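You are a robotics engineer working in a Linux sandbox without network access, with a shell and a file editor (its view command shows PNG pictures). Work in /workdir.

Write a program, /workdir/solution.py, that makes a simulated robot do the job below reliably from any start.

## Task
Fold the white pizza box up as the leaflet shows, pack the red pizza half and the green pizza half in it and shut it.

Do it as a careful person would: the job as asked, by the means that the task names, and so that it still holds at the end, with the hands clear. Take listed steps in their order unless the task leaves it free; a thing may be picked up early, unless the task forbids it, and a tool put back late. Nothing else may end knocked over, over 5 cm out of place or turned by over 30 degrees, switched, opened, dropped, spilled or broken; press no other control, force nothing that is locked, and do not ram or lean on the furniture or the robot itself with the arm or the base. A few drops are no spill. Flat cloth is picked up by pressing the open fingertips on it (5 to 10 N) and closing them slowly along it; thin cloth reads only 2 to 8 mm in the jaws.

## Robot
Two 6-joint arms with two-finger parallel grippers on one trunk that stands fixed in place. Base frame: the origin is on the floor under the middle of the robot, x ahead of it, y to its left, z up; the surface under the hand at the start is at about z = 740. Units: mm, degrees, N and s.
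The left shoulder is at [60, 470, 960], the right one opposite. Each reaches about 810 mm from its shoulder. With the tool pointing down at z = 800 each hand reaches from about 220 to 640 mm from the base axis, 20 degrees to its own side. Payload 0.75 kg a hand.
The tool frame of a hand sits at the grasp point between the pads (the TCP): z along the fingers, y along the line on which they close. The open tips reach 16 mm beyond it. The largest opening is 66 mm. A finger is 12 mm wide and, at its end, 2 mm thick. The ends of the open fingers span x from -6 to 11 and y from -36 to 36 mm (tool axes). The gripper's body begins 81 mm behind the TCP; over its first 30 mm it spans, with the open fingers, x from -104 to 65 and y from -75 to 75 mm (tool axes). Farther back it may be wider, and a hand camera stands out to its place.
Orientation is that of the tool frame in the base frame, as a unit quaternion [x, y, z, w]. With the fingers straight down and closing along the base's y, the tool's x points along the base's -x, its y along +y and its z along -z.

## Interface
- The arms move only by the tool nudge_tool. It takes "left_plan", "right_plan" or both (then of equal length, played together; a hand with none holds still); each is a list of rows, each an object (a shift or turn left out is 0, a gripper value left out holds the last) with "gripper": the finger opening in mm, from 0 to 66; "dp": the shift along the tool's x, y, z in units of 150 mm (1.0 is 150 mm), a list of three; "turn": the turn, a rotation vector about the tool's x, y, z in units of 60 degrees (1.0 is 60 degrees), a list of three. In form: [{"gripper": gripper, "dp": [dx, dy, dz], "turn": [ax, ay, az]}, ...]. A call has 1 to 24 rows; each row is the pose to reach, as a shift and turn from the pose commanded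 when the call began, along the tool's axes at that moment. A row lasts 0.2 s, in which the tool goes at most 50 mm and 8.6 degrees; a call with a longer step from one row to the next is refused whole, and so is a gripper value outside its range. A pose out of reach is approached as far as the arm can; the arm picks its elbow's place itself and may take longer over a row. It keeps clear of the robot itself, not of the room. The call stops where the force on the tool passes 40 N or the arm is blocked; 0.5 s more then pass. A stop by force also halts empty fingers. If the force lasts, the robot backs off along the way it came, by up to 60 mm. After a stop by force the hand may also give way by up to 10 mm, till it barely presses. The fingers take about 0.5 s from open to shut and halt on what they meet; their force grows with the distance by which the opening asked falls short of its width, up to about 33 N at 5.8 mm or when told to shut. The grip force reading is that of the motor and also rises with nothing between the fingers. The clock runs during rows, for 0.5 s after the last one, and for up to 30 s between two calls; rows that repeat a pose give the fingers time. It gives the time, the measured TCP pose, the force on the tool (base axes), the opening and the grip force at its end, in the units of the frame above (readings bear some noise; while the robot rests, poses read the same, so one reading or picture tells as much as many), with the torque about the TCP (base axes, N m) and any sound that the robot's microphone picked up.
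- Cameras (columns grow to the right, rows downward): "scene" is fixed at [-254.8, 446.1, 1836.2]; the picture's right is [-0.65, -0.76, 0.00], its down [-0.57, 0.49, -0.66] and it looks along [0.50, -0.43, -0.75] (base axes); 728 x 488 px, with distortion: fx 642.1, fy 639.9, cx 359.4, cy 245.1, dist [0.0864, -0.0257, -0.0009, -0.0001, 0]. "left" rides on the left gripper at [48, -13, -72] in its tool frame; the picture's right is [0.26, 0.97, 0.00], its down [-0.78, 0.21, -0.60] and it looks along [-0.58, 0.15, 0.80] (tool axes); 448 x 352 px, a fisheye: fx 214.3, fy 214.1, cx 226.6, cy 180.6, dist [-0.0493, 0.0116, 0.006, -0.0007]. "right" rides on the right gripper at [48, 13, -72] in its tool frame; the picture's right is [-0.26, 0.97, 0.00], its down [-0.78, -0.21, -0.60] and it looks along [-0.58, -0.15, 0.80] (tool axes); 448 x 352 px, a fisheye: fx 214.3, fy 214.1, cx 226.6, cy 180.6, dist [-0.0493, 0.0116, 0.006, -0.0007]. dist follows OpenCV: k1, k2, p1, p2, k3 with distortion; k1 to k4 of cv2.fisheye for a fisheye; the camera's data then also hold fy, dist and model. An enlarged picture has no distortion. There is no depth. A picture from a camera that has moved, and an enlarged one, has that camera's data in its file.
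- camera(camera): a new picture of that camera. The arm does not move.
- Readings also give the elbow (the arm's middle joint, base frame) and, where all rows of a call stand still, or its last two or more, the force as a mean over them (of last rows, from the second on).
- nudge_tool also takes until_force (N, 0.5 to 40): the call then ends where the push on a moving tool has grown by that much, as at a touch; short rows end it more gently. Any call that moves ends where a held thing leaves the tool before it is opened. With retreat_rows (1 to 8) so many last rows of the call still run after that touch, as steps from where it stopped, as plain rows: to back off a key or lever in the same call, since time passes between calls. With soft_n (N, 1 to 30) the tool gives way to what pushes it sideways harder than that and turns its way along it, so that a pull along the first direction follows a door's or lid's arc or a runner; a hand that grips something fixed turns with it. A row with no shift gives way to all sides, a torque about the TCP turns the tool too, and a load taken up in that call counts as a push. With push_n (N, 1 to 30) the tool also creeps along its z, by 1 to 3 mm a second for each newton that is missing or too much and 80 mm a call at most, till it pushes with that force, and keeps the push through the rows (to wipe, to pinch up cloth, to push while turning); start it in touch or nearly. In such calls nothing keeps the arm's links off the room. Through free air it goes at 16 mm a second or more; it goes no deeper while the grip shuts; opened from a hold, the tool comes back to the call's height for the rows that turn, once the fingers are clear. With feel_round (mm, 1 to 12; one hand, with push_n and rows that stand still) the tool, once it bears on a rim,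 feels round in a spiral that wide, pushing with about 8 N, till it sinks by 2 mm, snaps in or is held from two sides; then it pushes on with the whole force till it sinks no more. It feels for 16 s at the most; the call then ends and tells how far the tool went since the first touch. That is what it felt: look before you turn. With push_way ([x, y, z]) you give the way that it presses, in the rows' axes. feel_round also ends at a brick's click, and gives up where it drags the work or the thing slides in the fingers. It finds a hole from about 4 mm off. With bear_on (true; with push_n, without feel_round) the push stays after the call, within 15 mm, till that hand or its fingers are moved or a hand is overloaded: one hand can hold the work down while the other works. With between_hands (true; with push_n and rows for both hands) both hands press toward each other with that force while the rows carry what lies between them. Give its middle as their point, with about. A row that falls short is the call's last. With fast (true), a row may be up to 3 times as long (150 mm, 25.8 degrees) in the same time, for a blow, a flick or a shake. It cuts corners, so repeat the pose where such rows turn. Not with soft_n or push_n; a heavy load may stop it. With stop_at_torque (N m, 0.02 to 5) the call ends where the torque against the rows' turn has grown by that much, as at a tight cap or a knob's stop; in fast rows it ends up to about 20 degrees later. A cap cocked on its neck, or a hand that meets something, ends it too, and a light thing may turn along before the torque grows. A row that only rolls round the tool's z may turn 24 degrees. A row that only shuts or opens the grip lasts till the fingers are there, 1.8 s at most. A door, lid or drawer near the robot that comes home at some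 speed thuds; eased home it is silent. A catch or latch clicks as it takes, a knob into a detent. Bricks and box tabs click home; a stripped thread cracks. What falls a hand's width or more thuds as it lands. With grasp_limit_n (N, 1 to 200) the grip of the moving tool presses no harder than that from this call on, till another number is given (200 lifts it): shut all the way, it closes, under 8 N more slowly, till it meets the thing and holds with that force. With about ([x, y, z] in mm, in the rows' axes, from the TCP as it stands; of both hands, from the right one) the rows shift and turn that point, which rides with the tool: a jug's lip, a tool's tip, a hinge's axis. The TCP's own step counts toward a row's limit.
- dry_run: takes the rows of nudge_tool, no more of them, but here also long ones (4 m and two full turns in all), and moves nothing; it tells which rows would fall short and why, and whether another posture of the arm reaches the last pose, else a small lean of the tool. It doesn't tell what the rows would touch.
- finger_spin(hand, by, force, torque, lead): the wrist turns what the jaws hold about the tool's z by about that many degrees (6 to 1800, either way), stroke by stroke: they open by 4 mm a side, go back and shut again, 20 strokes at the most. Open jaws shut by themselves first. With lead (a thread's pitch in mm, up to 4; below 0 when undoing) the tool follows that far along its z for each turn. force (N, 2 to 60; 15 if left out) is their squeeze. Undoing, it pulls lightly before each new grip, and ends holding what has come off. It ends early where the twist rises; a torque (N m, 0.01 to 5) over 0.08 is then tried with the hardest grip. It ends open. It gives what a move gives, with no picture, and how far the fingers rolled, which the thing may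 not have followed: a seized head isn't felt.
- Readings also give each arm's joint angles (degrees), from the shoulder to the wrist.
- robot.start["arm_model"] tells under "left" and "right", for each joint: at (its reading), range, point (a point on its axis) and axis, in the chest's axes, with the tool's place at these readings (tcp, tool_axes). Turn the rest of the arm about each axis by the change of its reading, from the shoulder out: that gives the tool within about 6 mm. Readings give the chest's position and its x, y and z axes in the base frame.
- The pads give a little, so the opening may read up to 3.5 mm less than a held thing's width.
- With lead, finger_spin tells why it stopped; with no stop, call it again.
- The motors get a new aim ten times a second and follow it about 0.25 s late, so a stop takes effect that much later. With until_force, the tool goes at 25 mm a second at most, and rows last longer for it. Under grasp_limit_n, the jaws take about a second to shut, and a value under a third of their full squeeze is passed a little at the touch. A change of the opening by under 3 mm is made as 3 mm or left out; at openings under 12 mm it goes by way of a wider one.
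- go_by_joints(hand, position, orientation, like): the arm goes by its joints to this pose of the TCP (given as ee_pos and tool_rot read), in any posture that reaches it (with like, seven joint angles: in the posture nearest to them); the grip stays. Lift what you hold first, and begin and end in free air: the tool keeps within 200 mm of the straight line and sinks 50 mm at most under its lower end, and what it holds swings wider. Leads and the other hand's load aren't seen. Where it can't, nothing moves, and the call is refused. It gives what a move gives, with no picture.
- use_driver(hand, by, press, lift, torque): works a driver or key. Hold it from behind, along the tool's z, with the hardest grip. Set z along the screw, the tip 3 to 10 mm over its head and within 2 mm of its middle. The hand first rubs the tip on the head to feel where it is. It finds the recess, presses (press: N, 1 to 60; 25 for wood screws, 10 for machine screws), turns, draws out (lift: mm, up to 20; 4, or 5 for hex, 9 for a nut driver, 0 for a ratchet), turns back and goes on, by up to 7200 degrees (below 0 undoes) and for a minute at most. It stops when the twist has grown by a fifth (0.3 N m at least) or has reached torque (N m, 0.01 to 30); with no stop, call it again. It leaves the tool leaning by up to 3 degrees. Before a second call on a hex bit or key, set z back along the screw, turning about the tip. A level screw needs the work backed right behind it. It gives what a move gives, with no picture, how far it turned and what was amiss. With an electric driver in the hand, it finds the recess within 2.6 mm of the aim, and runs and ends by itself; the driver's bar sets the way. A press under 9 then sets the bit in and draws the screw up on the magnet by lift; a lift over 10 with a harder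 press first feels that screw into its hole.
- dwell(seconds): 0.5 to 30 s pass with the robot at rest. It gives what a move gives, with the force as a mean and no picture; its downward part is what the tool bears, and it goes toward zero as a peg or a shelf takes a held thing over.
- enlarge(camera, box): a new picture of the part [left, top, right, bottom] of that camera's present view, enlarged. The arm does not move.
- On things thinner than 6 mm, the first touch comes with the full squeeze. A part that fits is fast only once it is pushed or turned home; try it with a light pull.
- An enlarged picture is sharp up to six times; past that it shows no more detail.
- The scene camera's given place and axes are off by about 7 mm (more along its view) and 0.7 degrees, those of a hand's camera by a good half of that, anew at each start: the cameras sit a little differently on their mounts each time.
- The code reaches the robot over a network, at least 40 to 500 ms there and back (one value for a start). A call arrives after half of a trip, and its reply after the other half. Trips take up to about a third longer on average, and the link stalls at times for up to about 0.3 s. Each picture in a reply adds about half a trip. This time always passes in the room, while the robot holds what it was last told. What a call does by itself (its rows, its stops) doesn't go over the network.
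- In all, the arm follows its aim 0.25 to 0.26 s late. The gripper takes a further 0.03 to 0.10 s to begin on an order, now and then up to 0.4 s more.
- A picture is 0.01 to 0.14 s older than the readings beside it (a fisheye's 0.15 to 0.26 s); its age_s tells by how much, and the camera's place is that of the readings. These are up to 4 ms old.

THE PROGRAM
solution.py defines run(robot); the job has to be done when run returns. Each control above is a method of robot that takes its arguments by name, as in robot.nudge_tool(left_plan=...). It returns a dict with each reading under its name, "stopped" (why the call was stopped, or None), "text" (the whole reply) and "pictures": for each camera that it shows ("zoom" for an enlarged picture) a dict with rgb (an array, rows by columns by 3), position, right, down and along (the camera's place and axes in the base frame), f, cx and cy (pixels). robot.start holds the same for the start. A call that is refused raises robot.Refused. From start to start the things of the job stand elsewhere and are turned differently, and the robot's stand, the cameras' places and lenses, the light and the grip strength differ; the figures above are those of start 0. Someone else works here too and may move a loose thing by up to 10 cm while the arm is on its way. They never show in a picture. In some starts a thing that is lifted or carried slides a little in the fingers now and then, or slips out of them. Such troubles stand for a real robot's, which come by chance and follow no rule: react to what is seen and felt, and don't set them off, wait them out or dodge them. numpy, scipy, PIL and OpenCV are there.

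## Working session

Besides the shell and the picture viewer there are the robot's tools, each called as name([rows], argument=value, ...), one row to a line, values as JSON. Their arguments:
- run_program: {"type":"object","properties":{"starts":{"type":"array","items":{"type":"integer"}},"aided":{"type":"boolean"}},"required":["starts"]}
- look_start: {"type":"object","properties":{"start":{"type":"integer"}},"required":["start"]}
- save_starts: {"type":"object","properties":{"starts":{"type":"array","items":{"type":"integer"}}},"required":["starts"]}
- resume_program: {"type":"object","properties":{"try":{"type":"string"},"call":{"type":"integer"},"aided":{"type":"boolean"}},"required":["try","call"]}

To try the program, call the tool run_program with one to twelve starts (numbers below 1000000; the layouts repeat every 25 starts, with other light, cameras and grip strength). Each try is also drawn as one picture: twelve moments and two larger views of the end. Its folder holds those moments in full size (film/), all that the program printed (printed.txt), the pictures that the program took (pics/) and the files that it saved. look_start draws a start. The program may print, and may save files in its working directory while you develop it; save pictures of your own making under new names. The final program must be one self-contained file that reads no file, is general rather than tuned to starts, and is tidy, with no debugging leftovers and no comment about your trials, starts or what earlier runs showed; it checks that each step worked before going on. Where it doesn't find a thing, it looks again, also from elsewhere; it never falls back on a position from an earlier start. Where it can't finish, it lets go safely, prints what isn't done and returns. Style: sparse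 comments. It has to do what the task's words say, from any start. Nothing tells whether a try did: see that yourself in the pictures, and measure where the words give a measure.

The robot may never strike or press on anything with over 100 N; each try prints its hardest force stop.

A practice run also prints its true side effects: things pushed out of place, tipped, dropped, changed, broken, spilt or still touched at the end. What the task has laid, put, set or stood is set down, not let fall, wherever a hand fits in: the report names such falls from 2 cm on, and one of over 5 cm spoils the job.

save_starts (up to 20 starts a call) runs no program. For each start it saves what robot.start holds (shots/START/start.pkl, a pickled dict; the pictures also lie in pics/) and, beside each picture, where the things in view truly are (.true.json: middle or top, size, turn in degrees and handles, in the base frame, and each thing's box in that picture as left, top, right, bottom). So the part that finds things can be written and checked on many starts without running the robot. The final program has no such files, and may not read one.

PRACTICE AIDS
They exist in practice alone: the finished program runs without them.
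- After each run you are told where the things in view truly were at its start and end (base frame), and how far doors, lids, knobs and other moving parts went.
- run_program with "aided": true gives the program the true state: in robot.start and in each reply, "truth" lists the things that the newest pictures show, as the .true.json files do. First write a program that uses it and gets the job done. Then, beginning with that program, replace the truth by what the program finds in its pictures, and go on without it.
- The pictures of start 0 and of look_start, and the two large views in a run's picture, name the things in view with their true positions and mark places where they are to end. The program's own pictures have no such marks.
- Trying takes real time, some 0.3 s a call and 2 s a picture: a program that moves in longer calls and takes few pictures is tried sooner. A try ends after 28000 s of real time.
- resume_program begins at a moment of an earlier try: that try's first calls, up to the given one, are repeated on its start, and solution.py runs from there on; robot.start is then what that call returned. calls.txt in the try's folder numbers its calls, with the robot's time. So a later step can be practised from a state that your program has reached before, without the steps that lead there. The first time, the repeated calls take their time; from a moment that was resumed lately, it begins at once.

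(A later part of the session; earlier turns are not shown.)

run_program(starts=[108], aided=true)

```text
start 108: the program ran to its end; ended at 28 s after 76 calls; force stops 0; side effects: none; picture: runs/058_start108/film.png
truly, at the start (base frame, mm): white pizza box middle [348.0, -19.0, 741.0], turned -161.0 degrees; red pizza half middle [603.0, -25.0, 756.0], turned 90.0 degrees; white pizza box inside top [348.0, -20.0, 743.0], turned -161.0 degrees; green pizza half middle [603.0, -115.0, 756.0], turned -90.0 degrees; white pizza box wall top middle [309.0, 92.0, 741.0], turned to -0.0 degrees (shut 90.0, open 0.0); white pizza box front wall middle [317.0, 68.0, 741.0], turned to -0.0 degrees (shut 90.0, open 0.0); white pizza box inner wall middle [300.0, 116.0, 741.0], turned to 0.0 degrees (shut 90.0, open 0.0); white pizza box left front ear middle [410.0, 103.0, 741.0], turned to -0.0 degrees (shut 90.0, open 0.0); white pizza box right back ear middle [284.0, -137.0, 741.0], turned to 0.0 degrees (shut 90.0, open 0.0); white pizza box right front ear middle [223.0, 37.0, 741.0], turned to -0.0 degrees (shut 90.0, open 0.0); white pizza box left side middle [441.0, 14.0, 741.0], turned to -0.0 degrees (shut 90.0, open 0.0); white pizza box back wall middle [378.0, -105.0, 741.0], turned to -0.0 degrees (shut 90.0, open 0.0); white pizza box right lid wing middle [324.0, -219.0, 741.0], turned to 0.0 degrees (shut 90.0, open 0.0); white pizza box lid middle [407.0, -187.0, 741.0], turned to -0.0 degrees (shut 90.0, open 0.0); white pizza box right side middle [254.0, -52.0, 741.0], turned to -0.0 degrees (shut 90.0, open 0.0); white pizza box lid flap middle [434.0, -264.0, 741.0], turned to 0.0 degrees (shut 90.0, open 0.0)
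truly, at the end (base frame, mm): white pizza box middle [348.0, -19.0, 741.0], turned -161.0 degrees; red pizza half middle [603.0, -25.0, 756.0], turned 90.0 degrees; white pizza box inside top [348.0, -20.0, 743.0], turned -161.0 degrees; green pizza half middle [603.0, -115.0, 756.0], turned -90.0 degrees; white pizza box back wall middle [378.0, -105.0, 741.0], turned to -0.0 degrees (shut 90.0, open 0.0); white pizza box left back ear middle [471.0, -72.0, 741.0], turned to 0.0 degrees (shut 90.0, open 0.0); white pizza box left side middle [441.0, 14.0, 741.0], turned to -0.0 degrees (shut 90.0, open 0.0); white pizza box left front ear middle [410.0, 103.0, 741.0], turned to -0.0 degrees (shut 90.0, open 0.0); white pizza box right back ear middle [284.0, -137.0, 741.0], turned to 0.0 degrees (shut 90.0, open 0.0); white pizza box right side middle [254.0, -52.0, 741.0], turned to -0.0 degrees (shut 90.0, open 0.0); white pizza box lid middle [407.0, -187.0, 741.0], turned to -0.0 degrees (shut 90.0, open 0.0); white pizza box wall top middle [309.0, 92.0, 741.0], turned to -0.0 degrees (shut 90.0, open 0.0); white pizza box front wall middle [317.0, 68.0, 741.0], turned to -0.0 degrees (shut 90.0, open 0.0); white pizza box inner wall middle [300.0, 116.0, 741.0], turned to 0.0 degrees (shut 90.0, open 0.0); white pizza box left lid wing middle [491.0, -160.0, 741.0], turned to 0.0 degrees (shut 90.0, open 0.0); white pizza box right lid wing middle [324.0, -219.0, 741.0], turned to 0.0 degrees (shut 90.0, open 0.0)
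truly, parts that move: white pizza box wall top turns from 90 (shut) to 0 (open) degrees: -0 at the start, -0 to -0 on the way, -0 at the end; white pizza box front wall turns from 90 (shut) to 0 (open) degrees: -0 at the start, -0 to -0 on the way, -0 at the end; white pizza box inner wall turns from 90 (shut) to 0 (open) degrees: 0 at the start, 0 to 0 on the way, 0 at the end; white pizza box left front ear turns from 90 (shut) to 0 (open) degrees: -0 at the start, -0 to -0 on the way, -0 at the end; white pizza box right back ear turns from 90 (shut) to 0 (open) degrees: 0 at the start, 0 to 0 on the way, 0 at the end; white pizza box right front ear turns from 90 (shut) to 0 (open) degrees: -0 at the start, -0 to -0 on the way, -0 at the end; white pizza box left side turns from 90 (shut) to 0 (open) degrees: -0 at the start, -0 to -0 on the way, -0 at the end; white pizza box back wall turns from 90 (shut) to 0 (open) degrees: -0 at the start, -0 to -0 on the way, -0 at the end
left hand would fall short: row 1 (row 1: the arm would meet the robot's body; short by 31.0 mm and 0.0 degrees; no clear posture reaches the last pose from here; it does with the tool turned by [1.0, 28.0, -11.0] degrees about the base axes)
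(5, -22) (0, 1) 27 745 edge 259.9 (0.0, 'rail')
(5, -22) (0, 1) 27 730 edge 260.9 (0.0, 'rail')
(5, -22) (0, 1) 27 755 edge 258.9 (0.0, 'rail')
(5, -22) (0, 1) 27 765 edge 242.7 (0.0, 'f-')
(5, -22) (0, 1) 120 745 edge 259.9 (0.0, 'rail')
(5, -22) (0, 1) -60 745 edge 259.9 (0.0, 'rail')
(0, -5) (0, 1) 100 745 edge 249.8 (0.5, 'rail')
(5, -22) (-1, 0) 27 745 edge 243.7 (0.0, 'cam')
(5, -22) (-1, 0) 27 765 edge 205.1 (0.0, 'f+')
hands -18.359375 (1.6261380398979074e-14, 'dummy', 'dummy') left hand would fall short: row 1 (row 1: the arm would meet the other arm; short by 6.0 mm and 0.0 degrees; no clear posture reaches the last pose from here; it does with the tool turned by [0.0, -14.0, 6.0] degrees about the base axes)
```

```bash
cd /workdir && wc -l dev/*.py && cat mk && cat dev/head.py dev/model.py
```

```text
  230 dev/arm.py
   55 dev/cal.py
   50 dev/dbg.py
   21 dev/eyes.py
   42 dev/find.py
  185 dev/hands.py
   94 dev/head.py
  196 dev/job.py
  114 dev/lab.py
   83 dev/model.py
   94 dev/pack.py
   11 dev/pizza.py
   13 dev/plot.py
  235 dev/vision.py
  388 dev/work.py
 1811 total
#!/usr/bin/env python3
"""mk [@run/ck] [final] [NAME=value ...]: builds solution.py (with the dev harness unless 'final')"""
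import sys,base64,py_compile,glob,pickle
args=sys.argv[1:]; ck=[a[1:] for a in args if a[0]=='@']
parts='head model arm vision find pizza cal eyes hands pack job'.split()+([] if 'final' in args else ['dbg','lab'])
text=''.join(open(f'/workdir/dev/{n}.py').read() for n in parts)+''.join('\n'+a for a in args if '=' in a)
if ck:
    run,name=ck[0].split('/')
    f=glob.glob(f'/workdir/runs/{run}*/ck_{name}.pkl')[0]; raw=open(f,'rb').read()
    text+=f"\nSTATE='{base64.b64encode(raw).decode()}'\n"
    s=pickle.loads(raw); d=f.rsplit('/',1)[0]
    calls=[l.split() for l in open(d+'/calls.txt')]
    print(d.split('/')[-1],'call',s['calls'],'clock',s['clock'],[c for c in calls if c and c[0]==str(s['calls'])])
open('/workdir/solution.py','w').write(text); py_compile.compile('/workdir/solution.py')
"""Folds the pizza box as its leaflet shows, packs both pizza halves in it and shuts it."""
import re
from collections import Counter
from functools import partial
from itertools import product

import cv2
import numpy as np
from scipy.ndimage import map_coordinates
from scipy.optimize import least_squares
from scipy.spatial.transform import Rotation

HANDS = ('left', 'right')
TABLE = 740.0
UP = np.array([0.0, 0.0, 1.0])


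class Retry(Exception):
    """A step has to be broken off and begun anew after another look."""


class Failed(Exception):
    """The job can't be finished."""


# ---------------------------------------------------------------- geometry
def unit(v):
    v = np.asarray(v, float)
    return v / np.linalg.norm(v, axis=-1, keepdims=True)


def rot(v):
    angle = np.sqrt(v[0] ** 2 + v[1] ** 2 + v[2] ** 2)
    if angle < 1e-12:
        return np.eye(3)
    x, y, z = v[0] / angle, v[1] / angle, v[2] / angle
    K = np.array([[0, -z, y], [z, 0, -x], [-y, x, 0]])
    return np.eye(3) + np.sin(angle) * K + (1 - np.cos(angle)) * K @ K


def rotvec(R):
    return Rotation.from_matrix(R).as_rotvec()


def pose(p, R):
    T = np.eye(4)
    T[:3, :3], T[:3, 3] = R, p
    return T


def inv(T):
    return pose(-T[:3, :3].T @ T[:3, 3], T[:3, :3].T)


def apply(T, points):
    return np.asarray(points, float) @ T[:3, :3].T + T[:3, 3]


def small(x):
    """The pose of a shift in mm and a rotation vector in degrees."""
    return pose(x[:3], rot(np.radians(x[3:6])))


def gap(A, B):
    """Shift (mm) and turn (degrees) from A to B, in the outer axes."""
    return np.r_[B[:3, 3] - A[:3, 3], np.degrees(rotvec(B[:3, :3] @ A[:3, :3].T))]


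def shifted(T, by):
    return pose(T[:3, 3] + by, T[:3, :3])


def blend(A, B, t):
    return pose(A[:3, 3] + (B[:3, 3] - A[:3, 3]) * t, A[:3, :3] @ rot(rotvec(A[:3, :3].T @ B[:3, :3]) * t))


def planar(x, y, yaw):
    return pose([x, y, TABLE], rot(UP * np.radians(yaw)))


def frame(z, y):
    z = unit(z)
    y = unit(np.asarray(y, float) - z * np.dot(y, z))
    return np.column_stack([np.cross(y, z), y, z])


def sind(a):
    return np.sin(np.radians(a))


def cosd(a):
    return np.cos(np.radians(a))


# ---------------------------------------------------------------- the box
# Box frame: origin on the table under the middle of the base, +Y to the front wall, +X to the left side.
CARD = 3.0


def mirrored(points):
    return [(-x, y) for x, y in points[::-1]]


def whole(half):
    return half + mirrored(half)


def blank_panels():
    """Name -> (parent, point on the crease, way from the crease into the panel, outline when flat)."""
    panels = {
        'base': (None, (0, 0), (0, 0), whole([(76.5, -69), (76.5, 69)])),
        'front': ('base', (0, 69), (0, 1), whole([(76.5, 69), (77.8, 75), (77.8, 114)])),
        'top': ('front', (0, 114), (0, 1), whole([(73.5, 114), (73.5, 121)])),
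        'inner': ('top', (0, 121), (0, 1), whole([(73.5, 121), (70.6, 164.3), (59, 164.3), (57, 167.3),
                                                  (26, 167.3), (24, 164.3)])),
        'back': ('base', (0, -69), (0, -1), whole([(76.5, -114), (76.5, -69)])),
        'lid': ('back', (0, -114), (0, -1), whole([(72.5, -242), (72.5, -114)])),
        'flap': ('lid', (0, -242), (0, -1), whole([(55.7, -278.7), (67, -242)])),
    }
    pairs = {
        'side': ('base', (76.5, 0), (1, 0), [(76.5, -66), (121.2, -66), (121.2, 66), (76.5, 66)]),
        'fear': ('side', (0, 66), (0, 1), [(79.6, 66), (119.5, 66), (119.5, 105), (109.5, 125), (79.6, 125)]),
        'bear': ('side', (0, -66), (0, -1), [(79.6, -117.6), (109.5, -117.6), (119.5, -98), (119.5, -66), (79.6, -66)]),
        'wing': ('lid', (72.2, 0), (1, 0), [(72.2, -235.3), (108.9, -221), (108.9, -160.6), (101.5, -146.5),
                                            (93.5, -134.5), (86.5, -126.5), (79, -122), (72.2, -120.8)]),
    }
    for name, (parent, (x, y), (u, v), outline) in pairs.items():
        paired = parent == 'side'
        panels[name + 'L'] = (parent + 'L' * paired, (x, y), (u, v), outline)
        panels[name + 'R'] = (parent + 'R' * paired, (-x, y), (-u, v), mirrored(outline))
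    return panels


PANELS = blank_panels()
NAMES = list(PANELS)
HINGES = NAMES[1:]
SLOTS = [[(x, 61), (x, 65.6), (x + 36, 65.6), (x + 36, 61)] for x in (-59.5, 23.5)]


def panel_poses(angles):
    """Each panel's map from the flat blank's middle plane to the box frame."""
    poses = {'base': pose([0, 0, CARD / 2], np.eye(3))}
    for name in HINGES:
        parent, (x, y), (u, v), _ = PANELS[name]
        R = rot(np.array([v, -u, 0.0]) * np.radians(angles.get(name, 0.0)))
        poses[name] = poses[parent] @ pose(np.array([x, y, 0.0]) - R @ [x, y, 0.0], R)
    return poses


def within(outline, xy):
    inside = np.zeros(len(xy), bool)
    for (x0, y0), (x1, y1) in zip(outline, outline[1:] + outline[:1]):
        if y0 != y1:
            inside ^= ((y0 > xy[:, 1]) != (y1 > xy[:, 1])) & (xy[:, 0] < x0 + (xy[:, 1] - y0) * (x1 - x0) / (y1 - y0))
    return inside


def edge_samples(spacing=4.0):
    """Points along all outlines: panel, place, outward normal and whether the edge is a crease."""
    rows = []
    for k, name in enumerate(NAMES):
        for outline in [PANELS[name][3]] + (SLOTS if name == 'base' else []):
            for a, b in zip(outline, outline[1:] + outline[:1]):
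                a, b = np.array(a, float), np.array(b, float)
                n = int(round(np.linalg.norm(b - a) / spacing))
                out = unit([b[1] - a[1], a[0] - b[0]])
                rows += [(k, *(a + (b - a) * (i + .5) / n), *out) for i in range(n)]
    rows = np.array(rows)
    beyond = rows[:, 1:3] + .8 * rows[:, 3:5]
    crease = np.any([within(PANELS[n][3], beyond) & (rows[:, 0] != k) for k, n in enumerate(NAMES)], axis=0)
    flat = np.zeros((len(rows), 1))
    return rows[:, 0].astype(int), np.hstack([rows[:, 1:3], flat]), np.hstack([rows[:, 3:5], flat]), crease


EDGE_PANEL, EDGE_AT, EDGE_OUT, EDGE_CREASE = edge_samples()
FLAT = np.stack(np.meshgrid(np.arange(-120, 121, 4.0), np.arange(-278, 168, 4.0), [0]), -1).reshape(-1, 3)
FACES = {name: FLAT[within(PANELS[name][3], FLAT[:, :2])] for name in NAMES}
```

```bash
cd /workdir && cat dev/arm.py
```

```text
# ---------------------------------------------------------------- the arms
TIP = np.array([3.4, 0.0, 16.5])                        # middle of the shut fingertips, tool axes
FRICTION = np.array([.29, .58, .36, .13, .10, .27])     # degrees by which each joint trails its aim
SAG = np.array([0, .135, .135, 0, 0, 0])                # degrees per N m of the arm's own weight
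GIVE = np.array([.55, .27, .25, .6, .25, 3.0])          # degrees per N m of a load


def block(x, y, z):
    return np.array([(a, b, c) for a in x for b in y for c in z], float)


def hand_parts(width, side):
    """Convex hulls that cover the gripper, in tool axes."""
    finger = np.vstack([block((-1.6, 8.4), (0, 2.5), [16.5]), block((-25, 19), (5.5, 25), [-40]),
                        block((-27, 30), (7, 26), (-48, -60)), block((-20, 20), (7, 26), [-78])])
    finger[:, 1] += width / 2
    return [finger, finger * [1, -1, 1], block((-22, 22), (-75, 75), (-76, -106)),
            block((38, 66), (-13 * side - 14, -13 * side + 14), (-71, -95)), block((-36, 32), (-24, 24), (-100, -215)),
            np.vstack([block((-62, -100), (-23, 23), [-100]), block((-30, -114), (-23, 23), (-118, -142))])]


class Arm:
    """An arm's kinematics, with what has been learned of its joint offsets and its camera's mount."""

    def __init__(self, hand, start):
        model = start['arm_model'][hand]
        self.hand, self.side = hand, 1 if hand == 'left' else -1
        self.used = [k for k, axis in enumerate(model['axis']) if np.any(axis)]
        chest = pose(start['chest position'], np.array(start['chest axes']).T)
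        self.zero = np.array(model['at'])[self.used]
        self.limits = np.array(model['range'])[self.used]
        self.points = apply(chest, np.array(model['point'])[self.used])
        self.axes = unit(np.array(model['axis'])[self.used] @ chest[:3, :3].T)
        self.tool = chest @ pose(model['tcp'], Rotation.from_matrix(np.array(model['tool_axes']).T).as_matrix())
        self.offsets, self.base, self.mount, self.bias = np.zeros(6), np.zeros(3), np.zeros(6), np.zeros(6)
        self.update(start)
        self.aim, self.goal, self.push = self.read, self.read, np.zeros(3)

    def update(self, reply):
        self.read = pose(reply[self.hand + '_ee_pos'], Rotation.from_quat(reply[self.hand + '_tool_rot']).as_matrix())
        self.q = np.array(reply[self.hand + '_joint angles'])[self.used]
        self.width = reply[self.hand + '_width']
        self.force = np.array(reply[self.hand + '_force'])
        self.torque = np.array(reply[self.hand + '_torque'])

    def forward(self, q):
        """The tool's pose, each joint's axis and a point on it."""
        R, p = np.eye(3), np.zeros(3)
        axes, points = [], []
        for angle, axis, point in zip(np.radians(q - self.zero), self.axes, self.points):
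            axes.append(R @ axis)
            points.append(R @ point + p)
            R = R @ rot(axis * angle)
            p = points[-1] - R @ point
        return pose(p, R) @ self.tool, np.array(axes), np.array(points)

    def jacobian(self, q):
        T, axes, points = self.forward(q)
        return T, np.vstack([np.cross(axes, T[:3, 3] - points).T * np.pi / 180, axes.T])

    def solve(self, target, q):
        """Joint angles for a pose, found from q on, and how far they miss it."""
        weight = np.array([1, 1, 1, 4, 4, 4.0])
        for _ in range(40):
            T, J = self.jacobian(q)
            miss, J = gap(T, target) * weight, J * weight[:, None]
            step = np.linalg.solve(J.T @ J + .02 * np.eye(6), J.T @ miss)
            if abs(step).max() < .01:
                break
            q = np.clip(q + step * min(1, 12 / abs(step).max()), *self.limits.T)
        return q, np.linalg.norm(miss)

    def joints_for(self, target, q):
        """The joint readings at which the tool truly is at the target."""
        q, miss = self.solve(shifted(target, -self.base), q + self.offsets)
        return q - self.offsets, miss

    def spans(self, target):
        """Whether the arm's length and the shoulder's range let the wrist get to where this pose needs it."""
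        x, y, z = apply(target, [0, 0, -200]) - self.points[1]
        return np.linalg.norm([x, y, z]) < 596 and np.hypot(np.hypot(x, y) - 301, min(z - 53, 0)) < 298

    def follows(self, poses):
        q = posture(self, poses[0])
        for target in poses:
            q, miss = self.joints_for(target, q)
            if miss > 1 or q[4] < 12:
                return False
        return True

    def error(self, q):
        """The map from where the tool is read to where it is."""
        return shifted(self.forward(q + self.offsets)[0], self.base) @ inv(self.forward(q)[0])

    def sag(self, q):
        T, axes, points = self.forward(q)
        loads = [(8, 1, .4 * points[1] + .6 * points[2]), (7, 2, .45 * points[2] + .55 * points[4]),
                 (8, 5, apply(T, [-10, 0, -120]))]
        torque = [sum(w * axes[j] @ np.cross(at - points[j], UP) for w, k, at in loads if k >= j) for j in range(6)]
        return SAG * torque / 1000 + self.bias

    def strain(self, q, push):
        """How far the joints' aims must lie ahead for the fingertips to push with that force."""
        T, axes, points = self.forward(q)
        return GIVE * (np.cross(axes, apply(T, TIP) - points) @ push) / 1000

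    @property
    def true(self):
        return self.error(self.q) @ self.read

    @property
    def tip(self):
        return apply(self.true, TIP)

    def parts(self, q=None, width=None):
        """Convex hulls that cover the gripper and the links, in the base frame."""
        T, _, points = self.forward((self.q if q is None else q) + self.offsets)
        hulls = [apply(T, part) for part in hand_parts(self.width if width is None else width, self.side)]
        cube = block((-1, 1), (-1, 1), (-1, 1))
        for a, b, radius in ((1, 2, 42), (2, 4, 32)):
            hulls.append(np.vstack([points[a] + radius * cube, points[b] + radius * cube]))
        return [hull + self.base for hull in hulls]


def tool_at(point, R, finger=0.0):
    """The tool's pose that puts a fingertip (so far along the tool's y from the middle) at a point."""
    return pose(point - R @ (TIP + [0, finger, 0]), R)


class Robot:
    """Moves the hands to true poses, making up for the joints' offsets, sag and friction."""

    def __init__(self, robot):
        self.robot = robot
        self.arms = {hand: Arm(hand, robot.start) for hand in HANDS}
        self.left, self.right = self.arms.values()
        self.heard, self.carrying = '', False

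    def call(self, name, **arguments):
        reply = self.last = getattr(self.robot, name)(**arguments)
        if 'left_ee_pos' in reply:
            for arm in self.arms.values():
                arm.update(reply)
        self.heard += str(reply.get('heard', ''))
        return reply

    def other(self, arm):
        return self.right if arm is self.left else self.left

    def swing(self, arm, target):
        """A long way through free air; it also makes the commanded pose known again."""
        q, _ = arm.joints_for(target, posture(arm, target))
        aim = arm.forward(q + arm.sag(q))[0]
        self.call('go_by_joints', hand=arm.hand, position=aim[:3, 3].tolist(), like=np.insert(q, 2, 0).tolist(),
                  orientation=Rotation.from_matrix(aim[:3, :3]).as_quat().tolist())
        arm.aim, arm.goal = aim, target

    def aims(self, arm, rows):
        """Poses to command so that the tool passes through the given ones with the given pushes."""
        q = arm.solve(arm.read, arm.q)[0]
        last = q + arm.strain(q, arm.push)
        way = np.clip((arm.solve(arm.aim, q)[0] - last - arm.sag(q)) / FRICTION, -1, 1)
        aims = []
        for target, push in rows:
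            q, miss = arm.joints_for(target, q)
            if miss > 3:
                raise Retry(f'the {arm.hand} hand does not reach {target[:3, 3].round()}')
            ahead = q + arm.strain(q, push)
            way, last = np.clip(way + (ahead - last) / .07, -1, 1), ahead
            aims.append(arm.forward(ahead + arm.sag(q) + FRICTION * way)[0])
        return aims

    def move(self, paths, grip=None, step=30.0, rest=0, **options):
        """Takes each arm of paths through its poses, or pairs of pose and push on the fingertips."""
        paths = {arm: [p if isinstance(p, tuple) else (p, np.zeros(3)) for p in (path if isinstance(path, list) else [path])]
                 for arm, path in paths.items()}
        rows = {arm: [(arm.goal, arm.push)] for arm in paths}
        for k in range(max(map(len, paths.values()))):
            legs = {arm: (*rows[arm][-1], *path[min(k, len(path) - 1)]) for arm, path in paths.items()}
            gaps = np.array([np.r_[gap(A, B), b - a] for A, a, B, b in legs.values()])
            count = int((np.linalg.norm(gaps.reshape(-1, 3, 3), axis=2) / [step, 5.5, 4]).max()) + 1
            for arm, (A, a, B, b) in legs.items():
                rows[arm] += [(blend(A, B, t), a + (b - a) * t) for t in np.arange(1, count + 1) / count]
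        self.play({arm: rows[arm][1:] + rows[arm][-1:] * rest for arm in paths}, grip or {}, options)

    def play(self, rows, grip, options):
        aims = {arm: self.aims(arm, rows[arm]) for arm in rows}
        for first in range(0, max(map(len, rows.values())), 24):
            plans = {}
            for arm in rows:
                steps = [inv(arm.aim) @ aim for aim in aims[arm][first:first + 24]]
                plan = [{'dp': (D[:3, 3] / 150).tolist(), 'turn': (np.degrees(rotvec(D[:3, :3])) / 60).tolist()} for D in steps]
                if arm in grip:
                    plan[0]['gripper'] = float(grip[arm])
                plans[arm.hand + '_plan'] = plan
            stopped = self.call('nudge_tool', **plans, **options)['stopped']
            if stopped:
                for arm in rows:
                    arm.aim, arm.goal, arm.push = arm.read, arm.true, np.zeros(3)
                if self.carrying or 'held thing' not in stopped:
                    raise Retry(stopped)
                # Card that gives way between the fingers reads as a lost hold.
                done = first + max([1, *map(int, re.findall(r'row (\d+)', stopped))])
                return self.play({arm: path[done:] or path[-1:] * 2 for arm, path in rows.items()}, grip, options)
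            for arm in rows:
                arm.aim, (arm.goal, arm.push) = aims[arm][first:first + 24][-1], rows[arm][first:first + 24][-1]

    def reach(self, paths, grip=None, within=1.2, **options):
        """A move through free air that is corrected till the fingertips are where they should be."""
        for _ in range(4):
            before = {arm: arm.q for arm in paths}
            self.move(paths, grip, **options)
            for arm in paths:
                q = arm.solve(arm.read, arm.q)[0]
                wanted = arm.joints_for(arm.goal, q)[0]
                gain = np.where(abs(q - before[arm]) > .15, .5, .35) * [1, 1, 1, .5, 1, .5]
                arm.bias = np.clip(arm.bias + gain * np.clip(wanted - q, -.4, .4), -1.5, 1.5)
            paths, grip = {arm: arm.goal for arm in paths if np.linalg.norm(arm.tip - apply(arm.goal, TIP)) > within}, None
            if not paths:
                break


def posture(arm, target):
    """A first guess of the joint angles for a pose, with the elbow up and the wrist bent downward."""
    wrist = apply(target, [0, 0, -200]) - arm.points[1]
    q = np.array([-arm.side * np.degrees(np.arctan2(wrist[1], wrist[0])), 20, 100, 0, 50, 0])
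    guesses = [arm.solve(target, q + [0, 0, 0, 0, 0, roll]) for roll in (0, -100, 100)]
    return min(guesses, key=lambda g: g[1] + 5 * (g[0][4] < 0) + abs(g[0][5]) / 100)[0]
```

```bash
cd /workdir && cat dev/hands.py dev/job.py
```

```text
# ---------------------------------------------------------------- handling card
def facing(box, lean, x):
    """Tool axes with the fingers leaning by these angles toward the box's X and Y, and the tool's x along about x."""
    z = unit([np.tan(np.radians(lean[0])), np.tan(np.radians(lean[1])), -1])
    return box.pose[:3, :3] @ frame(z, np.cross(z, [*x, 0]))


def tip_at(point, R, finger=0.0):
    """The tool's pose with the lowest corner of the shut tips, or of one finger's inner face, at a point."""
    corners = block((-1.4, 8.2), [finger] if finger else (-2, 2), [16.5]) @ R.T
    weights = np.exp(-corners[:, 2] * 2)
    low = weights @ corners / weights.sum()
    return pose(point - [low[0], low[1], corners[:, 2].min()], R)


def lifted(arm, T, height):
    """A pose raised to a height, and drawn in toward the shoulder if the arm is too short for that."""
    T = shifted(T, UP * max(0.0, TABLE + height - apply(T, TIP)[2]))
    while not arm.spans(T):
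        T = shifted(T, 5 * unit((arm.points[1] - T[:3, 3]) * [1, 1, 0]))
    return T


def crossing(arm, A, B):
    """Poses from A to B that roll the hand the way its wrist allows."""
    home = np.arctan2(*(arm.points[0] - B[:3, 3])[1::-1])
    rolls = [(np.arctan2(T[0, 1], -T[1, 1]) - home + np.pi) % (2 * np.pi) - np.pi for T in (A, B)]
    poses = []
    for t in (.25, .5, .75):
        roll, between = home + (1 - t) * rolls[0] + t * rolls[1], (1 - t) * A + t * B
        poses.append(lifted(arm, tool_at(apply(between, TIP), frame(between[:3, 2], [np.sin(roll), -np.cos(roll), 0])), 0))
    return poses + [B]


class Crease:
    """A place on a crease: where its panel's outer face lies at each angle."""

    def __init__(self, box, name, along=0.0):
        parent, (x, y), (u, v), _ = PANELS[name]
        T, self.name = box.panels()[parent], name
        self.origin = apply(T, [x if u else along, y if v else along, 0])
        self.flat, self.inside = T[:3, :3] @ [u, v, 0], T[:3, 2]

    def out(self, angle):
        return cosd(angle) * self.flat + sind(angle) * self.inside

    def at(self, angle, radius, off=0.0):
        return self.origin + radius * self.out(angle) - (CARD / 2 + off) * self.out(angle + 90)

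    def outer(self, R, width):
        """Where along the tool's y the finger is that stands farther out on the flat panel."""
        return np.sign(R[:, 1] @ self.flat) * width / 2


class Hands(Eyes):
    """The ways in which the two hands work on card."""

    holder = None

    def hover(self, targets, grip=None, height=75.0):
        """Takes hands up and across till they stand over their poses, clear of the box."""
        height = max(height, self.box.points()[:, 2].max() - TABLE + 25)
        self.bot.move({arm: lifted(arm, arm.goal, height) for arm in targets})
        self.bot.move({arm: crossing(arm, arm.goal, lifted(arm, T, height)) for arm, T in targets.items()}, grip, rest=1)

    def pin(self, worker, start, width, spot, lean, force=20.0, height=CARD):
        """Pins the box down with one hand's shut fingertips and brings the other hand to its start."""
        holder = self.bot.other(worker)
        T = tip_at(self.at(*spot, height), facing(self.box, lean, (0, -holder.side)))
        self.hover({holder: T, worker: start}, {holder: 0, worker: width})
        self.confirm(holder, worker)
        self.bot.reach({holder: shifted(T, 10 * UP)})
        self.holder = holder, T, force
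        self.bot.move({holder: [T, (T, -force * UP)]}, step=5)
        self.bot.reach({worker: start}, rest=1)
        self.confirm(worker)

    def release(self):
        arm, T, _ = self.holder
        self.holder = None
        self.bot.move({arm: [T, shifted(T, 12 * UP)]}, step=8)

    def work(self, arm, path, **options):
        """A move of one hand while the other pins the box and takes up half of the push."""
        path = [p if isinstance(p, tuple) else (p, np.zeros(3)) for p in path]
        holder, T, force = self.holder
        self.bot.move({arm: path, holder: [(T, -.5 * push * [1, 1, 0] - force * UP) for _, push in path]}, **options)

    def scoop(self, arm, crease, length, R, push=16.0, upto=31):
        """Lifts a flat panel's edge by friction till its crease keeps a bend. Tells whether the finger kept the edge."""
        out, finger, edge = crease.flat, crease.outer(R, arm.width), crease.at(0, length)

        def beside(x, z):
            return tip_at(edge + x * out + z * UP, R, finger)

        def where():
            return (apply(arm.true, TIP + [0, finger, 0]) - edge) @ np.c_[out, UP]

        self.bot.reach({arm: beside(4, 12)}, within=2)
        self.work(arm, [beside(4, 0), (beside(4, 0), -6 * UP), (beside(-2, 0), -7 * out - 7 * UP),
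                        (beside(-1, 0), -push * out - 7 * UP)], step=5)
        before, risen = where(), 0
        path = [(beside(-1, 0), -push * out - UP)]
        for angle in range(4, 65, 4):
            path.append((beside(length * (cosd(angle) - 1) - 1, length * sind(angle)), -push * out + 2 * UP))
            if angle < 24 or angle % 8:
                continue
            self.work(arm, path, step=2)
            path, (x, z) = [], where()
            if before[0] - x - length + np.sqrt(max(length ** 2 - z ** 2, 0)) > 7:
                break
            risen = np.degrees(np.arcsin(min(1, (z - before[1]) / length)))
            if risen > upto:
                break
        self.work(arm, [beside(0, z), beside(10, z)])
        return risen > upto - 7

    def turn_up(self, arm, crease, length, R, start, upto, width):
        """Gets behind a panel's raised edge, turns it over its crease and holds it there till the fold has set."""
        out = crease.flat

        def behind(angle, opening):
            depth = np.interp(angle, (35, 65), (min(10, length * sind(start)), 10))
            point = crease.at(angle, length) - depth * crease.out(max(angle, 80))
            push = 4 * crease.out(angle + 90) - max(0, 16 - angle / 4.5) * crease.out(angle)
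            return tip_at(point, R, crease.outer(R, opening)), push

        outside, touch = (tip_at(crease.at(0, r), R, crease.outer(R, 66)) for r in (length + 5, length * cosd(start)))
        self.bot.reach({arm: shifted(outside, 8 * UP)}, within=2)
        if start < 45:
            self.work(arm, [outside, (outside, -5 * UP), (touch, -8 * out - 5 * UP), (touch, -14 * out - 3 * UP)], step=5)
        self.work(arm, [behind(a, 66) for a in np.linspace(min(start + 5, 60), 70, 9)], step=4)
        # The opening narrows about the standing tool, so that the working finger never backs off.
        self.work(arm, [(arm.goal, arm.push)], grip={arm: width}, rest=2)
        reached = np.degrees(np.arctan2(length * sind(70) - 10, length * cosd(70) - 33 + width / 2))
        self.work(arm, [behind(a, width) for a in np.linspace(reached + 8, upto, 9)], step=6)
        T, push = behind(upto, width)
        for extra in range(2, 21, 2):
            if gap(arm.true, T)[:3] @ crease.out(upto + 90) < 1 or arm.force[2] > 26:
                break
            self.work(arm, [(T, push + extra * crease.out(upto + 90))], rest=6)
        self.bot.call('dwell', seconds=5)
        away = shifted(T, (upto < 120) * 25 * out)
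        self.work(arm, [away, shifted(away, 10 * UP), shifted(away, 50 * UP)])

    def fold_panel(self, arm, name, along, length, R, upto, width, spot, lean, force):
        """Folds a panel up off the table while the other hand pins its neighbour at a spot."""
        crease, start = Crease(self.box, name, along), self.box.angles[name]
        self.pin(arm, tip_at(crease.at(0, length + 5) + 15 * UP, R, crease.outer(R, 66)), 66, spot, lean, force)
        if start < 10:
            if not any(self.scoop(arm, crease, length, R) for _ in range(3)):
                return
            start = 14
        self.turn_up(arm, Crease(self.box, name, along + 10 * arm.side * (name != 'flap')), length, R, start, upto, width)

    def drag(self, target):
        """Drags the box by the friction of both hands' fingertips on its flat parts."""
        flat = max(self.box.angles['front'], self.box.angles['top']) < 4
        spots = {self.left: (0, 90 if flat else 10, CARD), self.right: (0, -205, CARD)}
        axes = {arm: tilted((5, -20 * arm.side), (arm.side, 0, 0)) for arm in spots}
        paths = {}
        for arm, spot in spots.items():
            points = [apply(blend(self.box.pose, target, t), spot) for t in np.linspace(0, 1, 5)]
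            poses = [tip_at(point, axes[arm]) for point in points]
            push = 4 * unit(points[-1] - points[0]) - 10 * UP
            paths[arm] = [poses[0], (poses[0], -10 * UP)] + [(T, push) for T in poses] + [poses[-1], shifted(poses[-1], 15 * UP)]
        self.hover({arm: path[0] for arm, path in paths.items()}, dict.fromkeys(spots, 0))
        self.confirm(self.left, self.right)
        self.bot.reach({arm: shifted(path[0], 10 * UP) for arm, path in paths.items()})
        self.bot.move(paths, step=8)

    def carry(self, target):
        """Takes the tray by its front wall and slides it to a new place."""
        arm = self.left
        T = tool_at(self.at(0, 65.5, 22), facing(self.box, (5, -2), (-1, 0)))
        self.hover({arm: T}, {arm: 30})
        self.bot.reach({arm: shifted(T, 45 * UP)}, rest=1)
        self.confirm(arm)
        self.bot.reach({arm: T})
        self.bot.move({arm: T}, {arm: 5}, rest=4)
        T = target @ inv(self.box.pose) @ T
        self.bot.reach({arm: T}, step=10)
        self.bot.move({arm: T}, {arm: 30}, rest=3)


# ---------------------------------------------------------------- the job
NEAR_ROOM = 364.0       # how far out the box must stand for a hand to work between it and the robot


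class Job(Packing):
    def __init__(self, robot):
        super().__init__(robot)
        self.overfold = {'side': 158.0, 'fear': 150.0, 'bear': 150.0, 'wing': 156.0, 'flap': 98.0}
        self.tries = Counter()

    def fold_side(self, name):
        sign = 1 if name == 'sideL' else -1
        self.fold_panel(self.left, name, 0, 44.7, facing(self.box, (-5 * sign, -22), (0, 1)), self.overfold[name[:4]], 24,
                        (-42 * sign, -5), (4 * sign, 27), 21)

    def fold_ear(self, name):
        box, sign = self.box, 1 if name[-1] == 'L' else -1
        arm = self.left if name[0] == 'f' else self.right
        crease, end, start = Crease(box, name, 88 * sign), arm.side, min(box.angles[name] - 12, 60)
        angles = np.r_[np.linspace(start, 72, 10), np.linspace(88, self.overfold[name[:4]], 7)]
        poses = []
        for a in angles:
            lean = sign * np.interp(a, (45, 90, 150), (-4, 0, 18)), -end * np.interp(a, (0, 90, 150), (4, 22, 25))
            R = facing(box, lean, (0, end))
            finger = (15 if a < 80 else 6) * np.sign(R[:, 1] @ box.pose[:3, 0] * sign)
            poses.append(tool_at(crease.at(a, 45 + 3 * end, 1 + 4 * abs(sind(a))), R, finger))
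        self.pin(arm, shifted(poses[0], 42 * UP), 30, (0, -92 if end > 0 else 55), (0, 30 * end))
        self.bot.reach({arm: poses[0]})
        path = [(T, 3 * crease.out(a + 90)) for a, T in zip(angles, poses)]
        self.work(arm, path[:10], step=8)
        self.work(arm, path[10:], grip={arm: 12}, step=8)
        self.bot.call('dwell', seconds=5)
        away = shifted(poses[-3], 25 * crease.out(angles[-3]))
        self.work(arm, [poses[-3], away, shifted(away, 50 * UP)])

    def on_inner(self, front, roll, lean=20, width=66, force=4.0, radius=28):
        """The rear fingertip on the inner wall, when that has been rolled so far over the front wall."""
        top = min(.72 * roll, 95)
        crease = Crease(self.box.copy(front=front, top=top), 'inner')
        R = facing(self.box, (8, -lean), (-1, 0))
        return tool_at(crease.at(roll - top, radius), R, -width / 2), force * crease.out(roll - top + 90)

    def fold_front(self):
        box, arm = self.box, self.left
        crease, R = Crease(box, 'front'), facing(box, (12, -5), (-1, 0))
        self.pin(arm, tip_at(crease.at(0, 99) + 15 * UP, R, 33), 66, (0, -25), (-10, 31), 18)
        if box.angles['front'] + box.angles['top'] < 12:
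            self.scoop(arm, Crease(box, 'top'), 50.3, R, 16, 40)
        R = facing(box, (8, -33), (-1, 0))
        under = [tip_at(crease.at(0, r) + 2 * UP, R) for r in (105, 90)]
        self.bot.move({arm: shifted(under[0], 28 * UP)}, {arm: 0})
        self.bot.reach({arm: under[0]})
        self.work(arm, under[1:] + [self.on_inner(a, 0, 33 - a / 7, 0, 2, 32) for a in range(10, 91, 10)], step=8)
        for width in range(11, 67, 11):
            self.work(arm, [self.on_inner(90, 0, 20, width, 2, 32)], grip={arm: width}, step=3)
        self.work(arm, [self.on_inner(90, roll, radius=np.interp(roll, (60, 120), (28, 33))) for roll in range(15, 121, 15)], step=6)
        for roll, lean, width, radius in ((120, 14, 56, 33), (125, 9, 47, 36), (135, 6, 41, 41), (148, 4, 36, 45)):
            self.work(arm, [self.on_inner(88, roll, lean, width, 1, radius)], grip={arm: width}, step=3, rest=2)
        # The tabs drag on the base: squeeze low and lift a little till both walls meet, then push them home.
        R = facing(box, (8, -4), (-1, 0))
        for width, lift in ((27, 0), (0, 3), (0, 6), (0, 9), (0, 12)):
            T = tool_at(self.at(0, 70.5 - (width or arm.width - 3) / 2, 9), R)
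            self.work(arm, [(T, lift * UP)], grip={arm: width}, step=3, rest=4)
            if arm.width < 11:
                break
        T = tool_at(self.at(0, 66, 9), R)
        self.work(arm, [(T, -12 * UP), (T, -27 * UP)], step=3, rest=5)
        self.work(arm, [T], grip={arm: 26}, rest=3)
        self.work(arm, [shifted(T, 60 * UP)])

    def press_front(self):
        arm = self.left
        T = tip_at(self.at(0, 62, 48), facing(self.box, (5, 0), (0, 1)))
        self.hover({arm: T}, {arm: 0})
        self.confirm(arm)
        self.bot.reach({arm: shifted(T, 10 * UP)})
        self.bot.move({arm: [T, (T, -24 * UP)]}, step=4, rest=5)
        self.bot.move({arm: T}, step=8)

    def fold_wing(self, name):
        sign = 1 if name == 'wingL' else -1
        self.fold_panel(self.right, name, -182, 36.7, facing(self.box, (-5 * sign, 22), (0, -1)), self.overfold[name[:4]], 12,
                        (-38 * sign, -170), (8 * sign, -27), 20)

    def fold_flap(self):
        """The flap is folded only to a right angle: its spring is what keeps the lid shut."""
        self.fold_panel(self.right, 'flap', 0, 36.7, facing(self.box, (8, 5), (-1, 0)), self.overfold['flap'], 66,
                        (0, -128), (0, -33), 18)

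    def behind_lid(self, back, lid, radius, finger, force=2.0, lean=33):
        crease = Crease(self.box.copy(back=back), 'lid')
        return tool_at(crease.at(lid, radius, 1), facing(self.box, (5, lean), (-1, 0)), finger), force * crease.out(lid + 90)

    def raise_back(self):
        box, arm = self.box, self.right
        R, forward = facing(box, (5, 33), (-1, 0)), box.pose[:3, 1]

        def under_flap(angle):
            return tool_at(Crease(box.copy(back=.65 * angle, lid=.35 * angle), 'flap').at(58, 9), R, -33)

        self.pin(arm, shifted(under_flap(0), -30 * forward), 66, (0, -8), (0, -28), 18)
        self.work(arm, [shifted(under_flap(0), -4 * forward)] + [(under_flap(a), 7 * forward + UP) for a in range(0, 41, 4)], step=8)
        low = tool_at(self.at(0, -262, 4), R, -33)
        self.work(arm, [shifted(under_flap(25), -6 * forward), shifted(under_flap(12), -14 * forward), low])
        arc = [self.behind_lid(.65 * a, .35 * a, 112, -33) for a in range(10, 111, 10)]
        self.work(arm, [shifted(low, 36 * forward)] + arc, step=12)
        self.bot.call('dwell', seconds=2)
        self.work(arm, [T for T, _ in arc[:2:-1]], step=20)
        self.work(arm, [shifted(arm.goal, -80 * R[:, 2] - 5 * forward)])

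    def cupping(self, lid, force=3.0):
        """The open right hand with one fingertip behind the back wall and the other on the lid."""
        lean = np.interp(lid, (63, 90), (33, 24))
        return self.behind_lid(90, lid, (66 * cosd(lean) - 1.5) / sind(lid), 33, force, lean)

    def shut(self):
        box, arm, left = self.box, self.right, self.left
        forward = box.pose[:3, 1]
        arc = [(.65 * a, .35 * a, 112) for a in range(40, 91, 10)] + [(75, 28, 85), (88, 32, 55), (90, 40, 55), (90, 50, 55)]
        R = facing(box, (5, -25), (-1, 0))
        T = tip_at(self.at(0, 69, 48), facing(box, (5, -35), (-1, 0)))
        start = shifted(self.behind_lid(*arc[0], 33)[0], -50 * forward)
        self.hover({left: T, arm: start}, {left: 0, arm: 66})
        self.confirm(left, arm)
        self.bot.reach({left: shifted(T, 10 * UP), arm: start}, rest=1)
        self.confirm(left)
        self.holder = left, T, 14
        self.bot.move({left: [T, (T, -14 * UP)]}, step=5)
        self.work(arm, [self.behind_lid(*step, 33, 3) for step in arc] + [self.cupping(57)], step=8)
        self.holder = None
        self.bot.move({left: [T, shifted(T, 4 * UP), tool_at(self.at(0, 95, 62), R)]}, step=8)

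        def tucking(lid, flap, below, force):
            return tool_at(Crease(box.copy(back=90, lid=lid), 'flap').at(flap, 36.7, 2) - below * UP, R), -force * forward

        self.bot.move({arm: self.cupping(63)}, step=4)
        self.bot.move({left: [tucking(63, flap, -8, (flap - 55) / 10) for flap in (55, 65, 80, 95, 102)]}, step=4)
        for lid, z in ((68, 56), (73, 52), (78, 50), (83, 50)):
            self.bot.move({left: (tool_at(self.at(0, 58, z), R), -4 * forward), arm: self.cupping(lid, 7)}, step=3, rest=1)
        self.bot.move({left: [shifted(left.goal, 8 * forward + 8 * UP), shifted(left.goal, 35 * forward + 25 * UP)]}, step=8)
        self.bot.move({arm: self.cupping(90, 6)}, step=3, rest=5)
        T = self.cupping(90)[0]
        self.bot.move({arm: [T, shifted(T, 10 * UP - 10 * forward), shifted(T, 60 * UP - 20 * forward)]}, step=6)

    def next_step(self):
        """What is to be done next, how, and where the box has to stand for it; None when all is done."""
        a, far = self.box.angles, self.board - 132
        if a['inner'] < 75:
            for name, x in (('sideL', min(far, NEAR_ROOM)), ('sideR', NEAR_ROOM)):
                if a[name] < 87 and max(a['fear' + name[-1]], a['bear' + name[-1]]) < 45:
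                    return name, partial(self.fold_side, name), x, 27
            for name, x in (('bearR', NEAR_ROOM), ('fearR', NEAR_ROOM), ('bearL', min(far, NEAR_ROOM)), ('fearL', min(far, NEAR_ROOM))):
                if a[name] < 80:
                    return name, partial(self.fold_ear, name), x, 27
            return 'front', self.fold_front, min(far, NEAR_ROOM), 27
        if a['top'] < 85.5:
            return 'top', self.press_front, min(far, NEAR_ROOM), 27
        if a['back'] < 20:
            for name, x in (('wingL', min(far + 12, NEAR_ROOM - 10)), ('wingR', NEAR_ROOM - 10)):
                if a[name] < 88:
                    return name, partial(self.fold_wing, name), x, 98
            if a['flap'] < 45:
                return 'flap', self.fold_flap, NEAR_ROOM - 10, 98
            return 'back', self.raise_back, NEAR_ROOM - 10, 98
        if a['back'] + a['lid'] < 176:
            red, green = self.halves
            if not self.packed(red):
                return 'red', partial(self.pack, red, 5), 330, 10
            if not self.packed(green):
                if apply(inv(self.box.pose), red.pose[:3, 3])[0] < SLOT - 4:
                    return 'aside', partial(self.shift_aside, red), 330, 10
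                return 'green', partial(self.pack, green, -37), 330, 10
            return 'lid', self.shut, 330, 10

    def do(self):
        while step := self.next_step():
            name, action, x, y = step
            off = gap(self.box.pose, planar(x, y, 0))
            if abs(off[0]) > 4 or abs(off[1]) > 12 or abs(off[5]) > 3:
                name, action = 'place', partial(self.carry if self.box.angles['inner'] > 75 else self.drag, planar(x, y, 0))
            self.tries[name] += 1
            if self.tries[name] > (30 if name == 'place' else 4):
                raise Failed(name)
            self.step(name, action)

    def step(self, name, action):
        try:
            action()
            if self.holder:
                self.release()
        except Retry as reason:
            print(f'{name}: {reason}')
            self.holder = None
        self.look(name)
```

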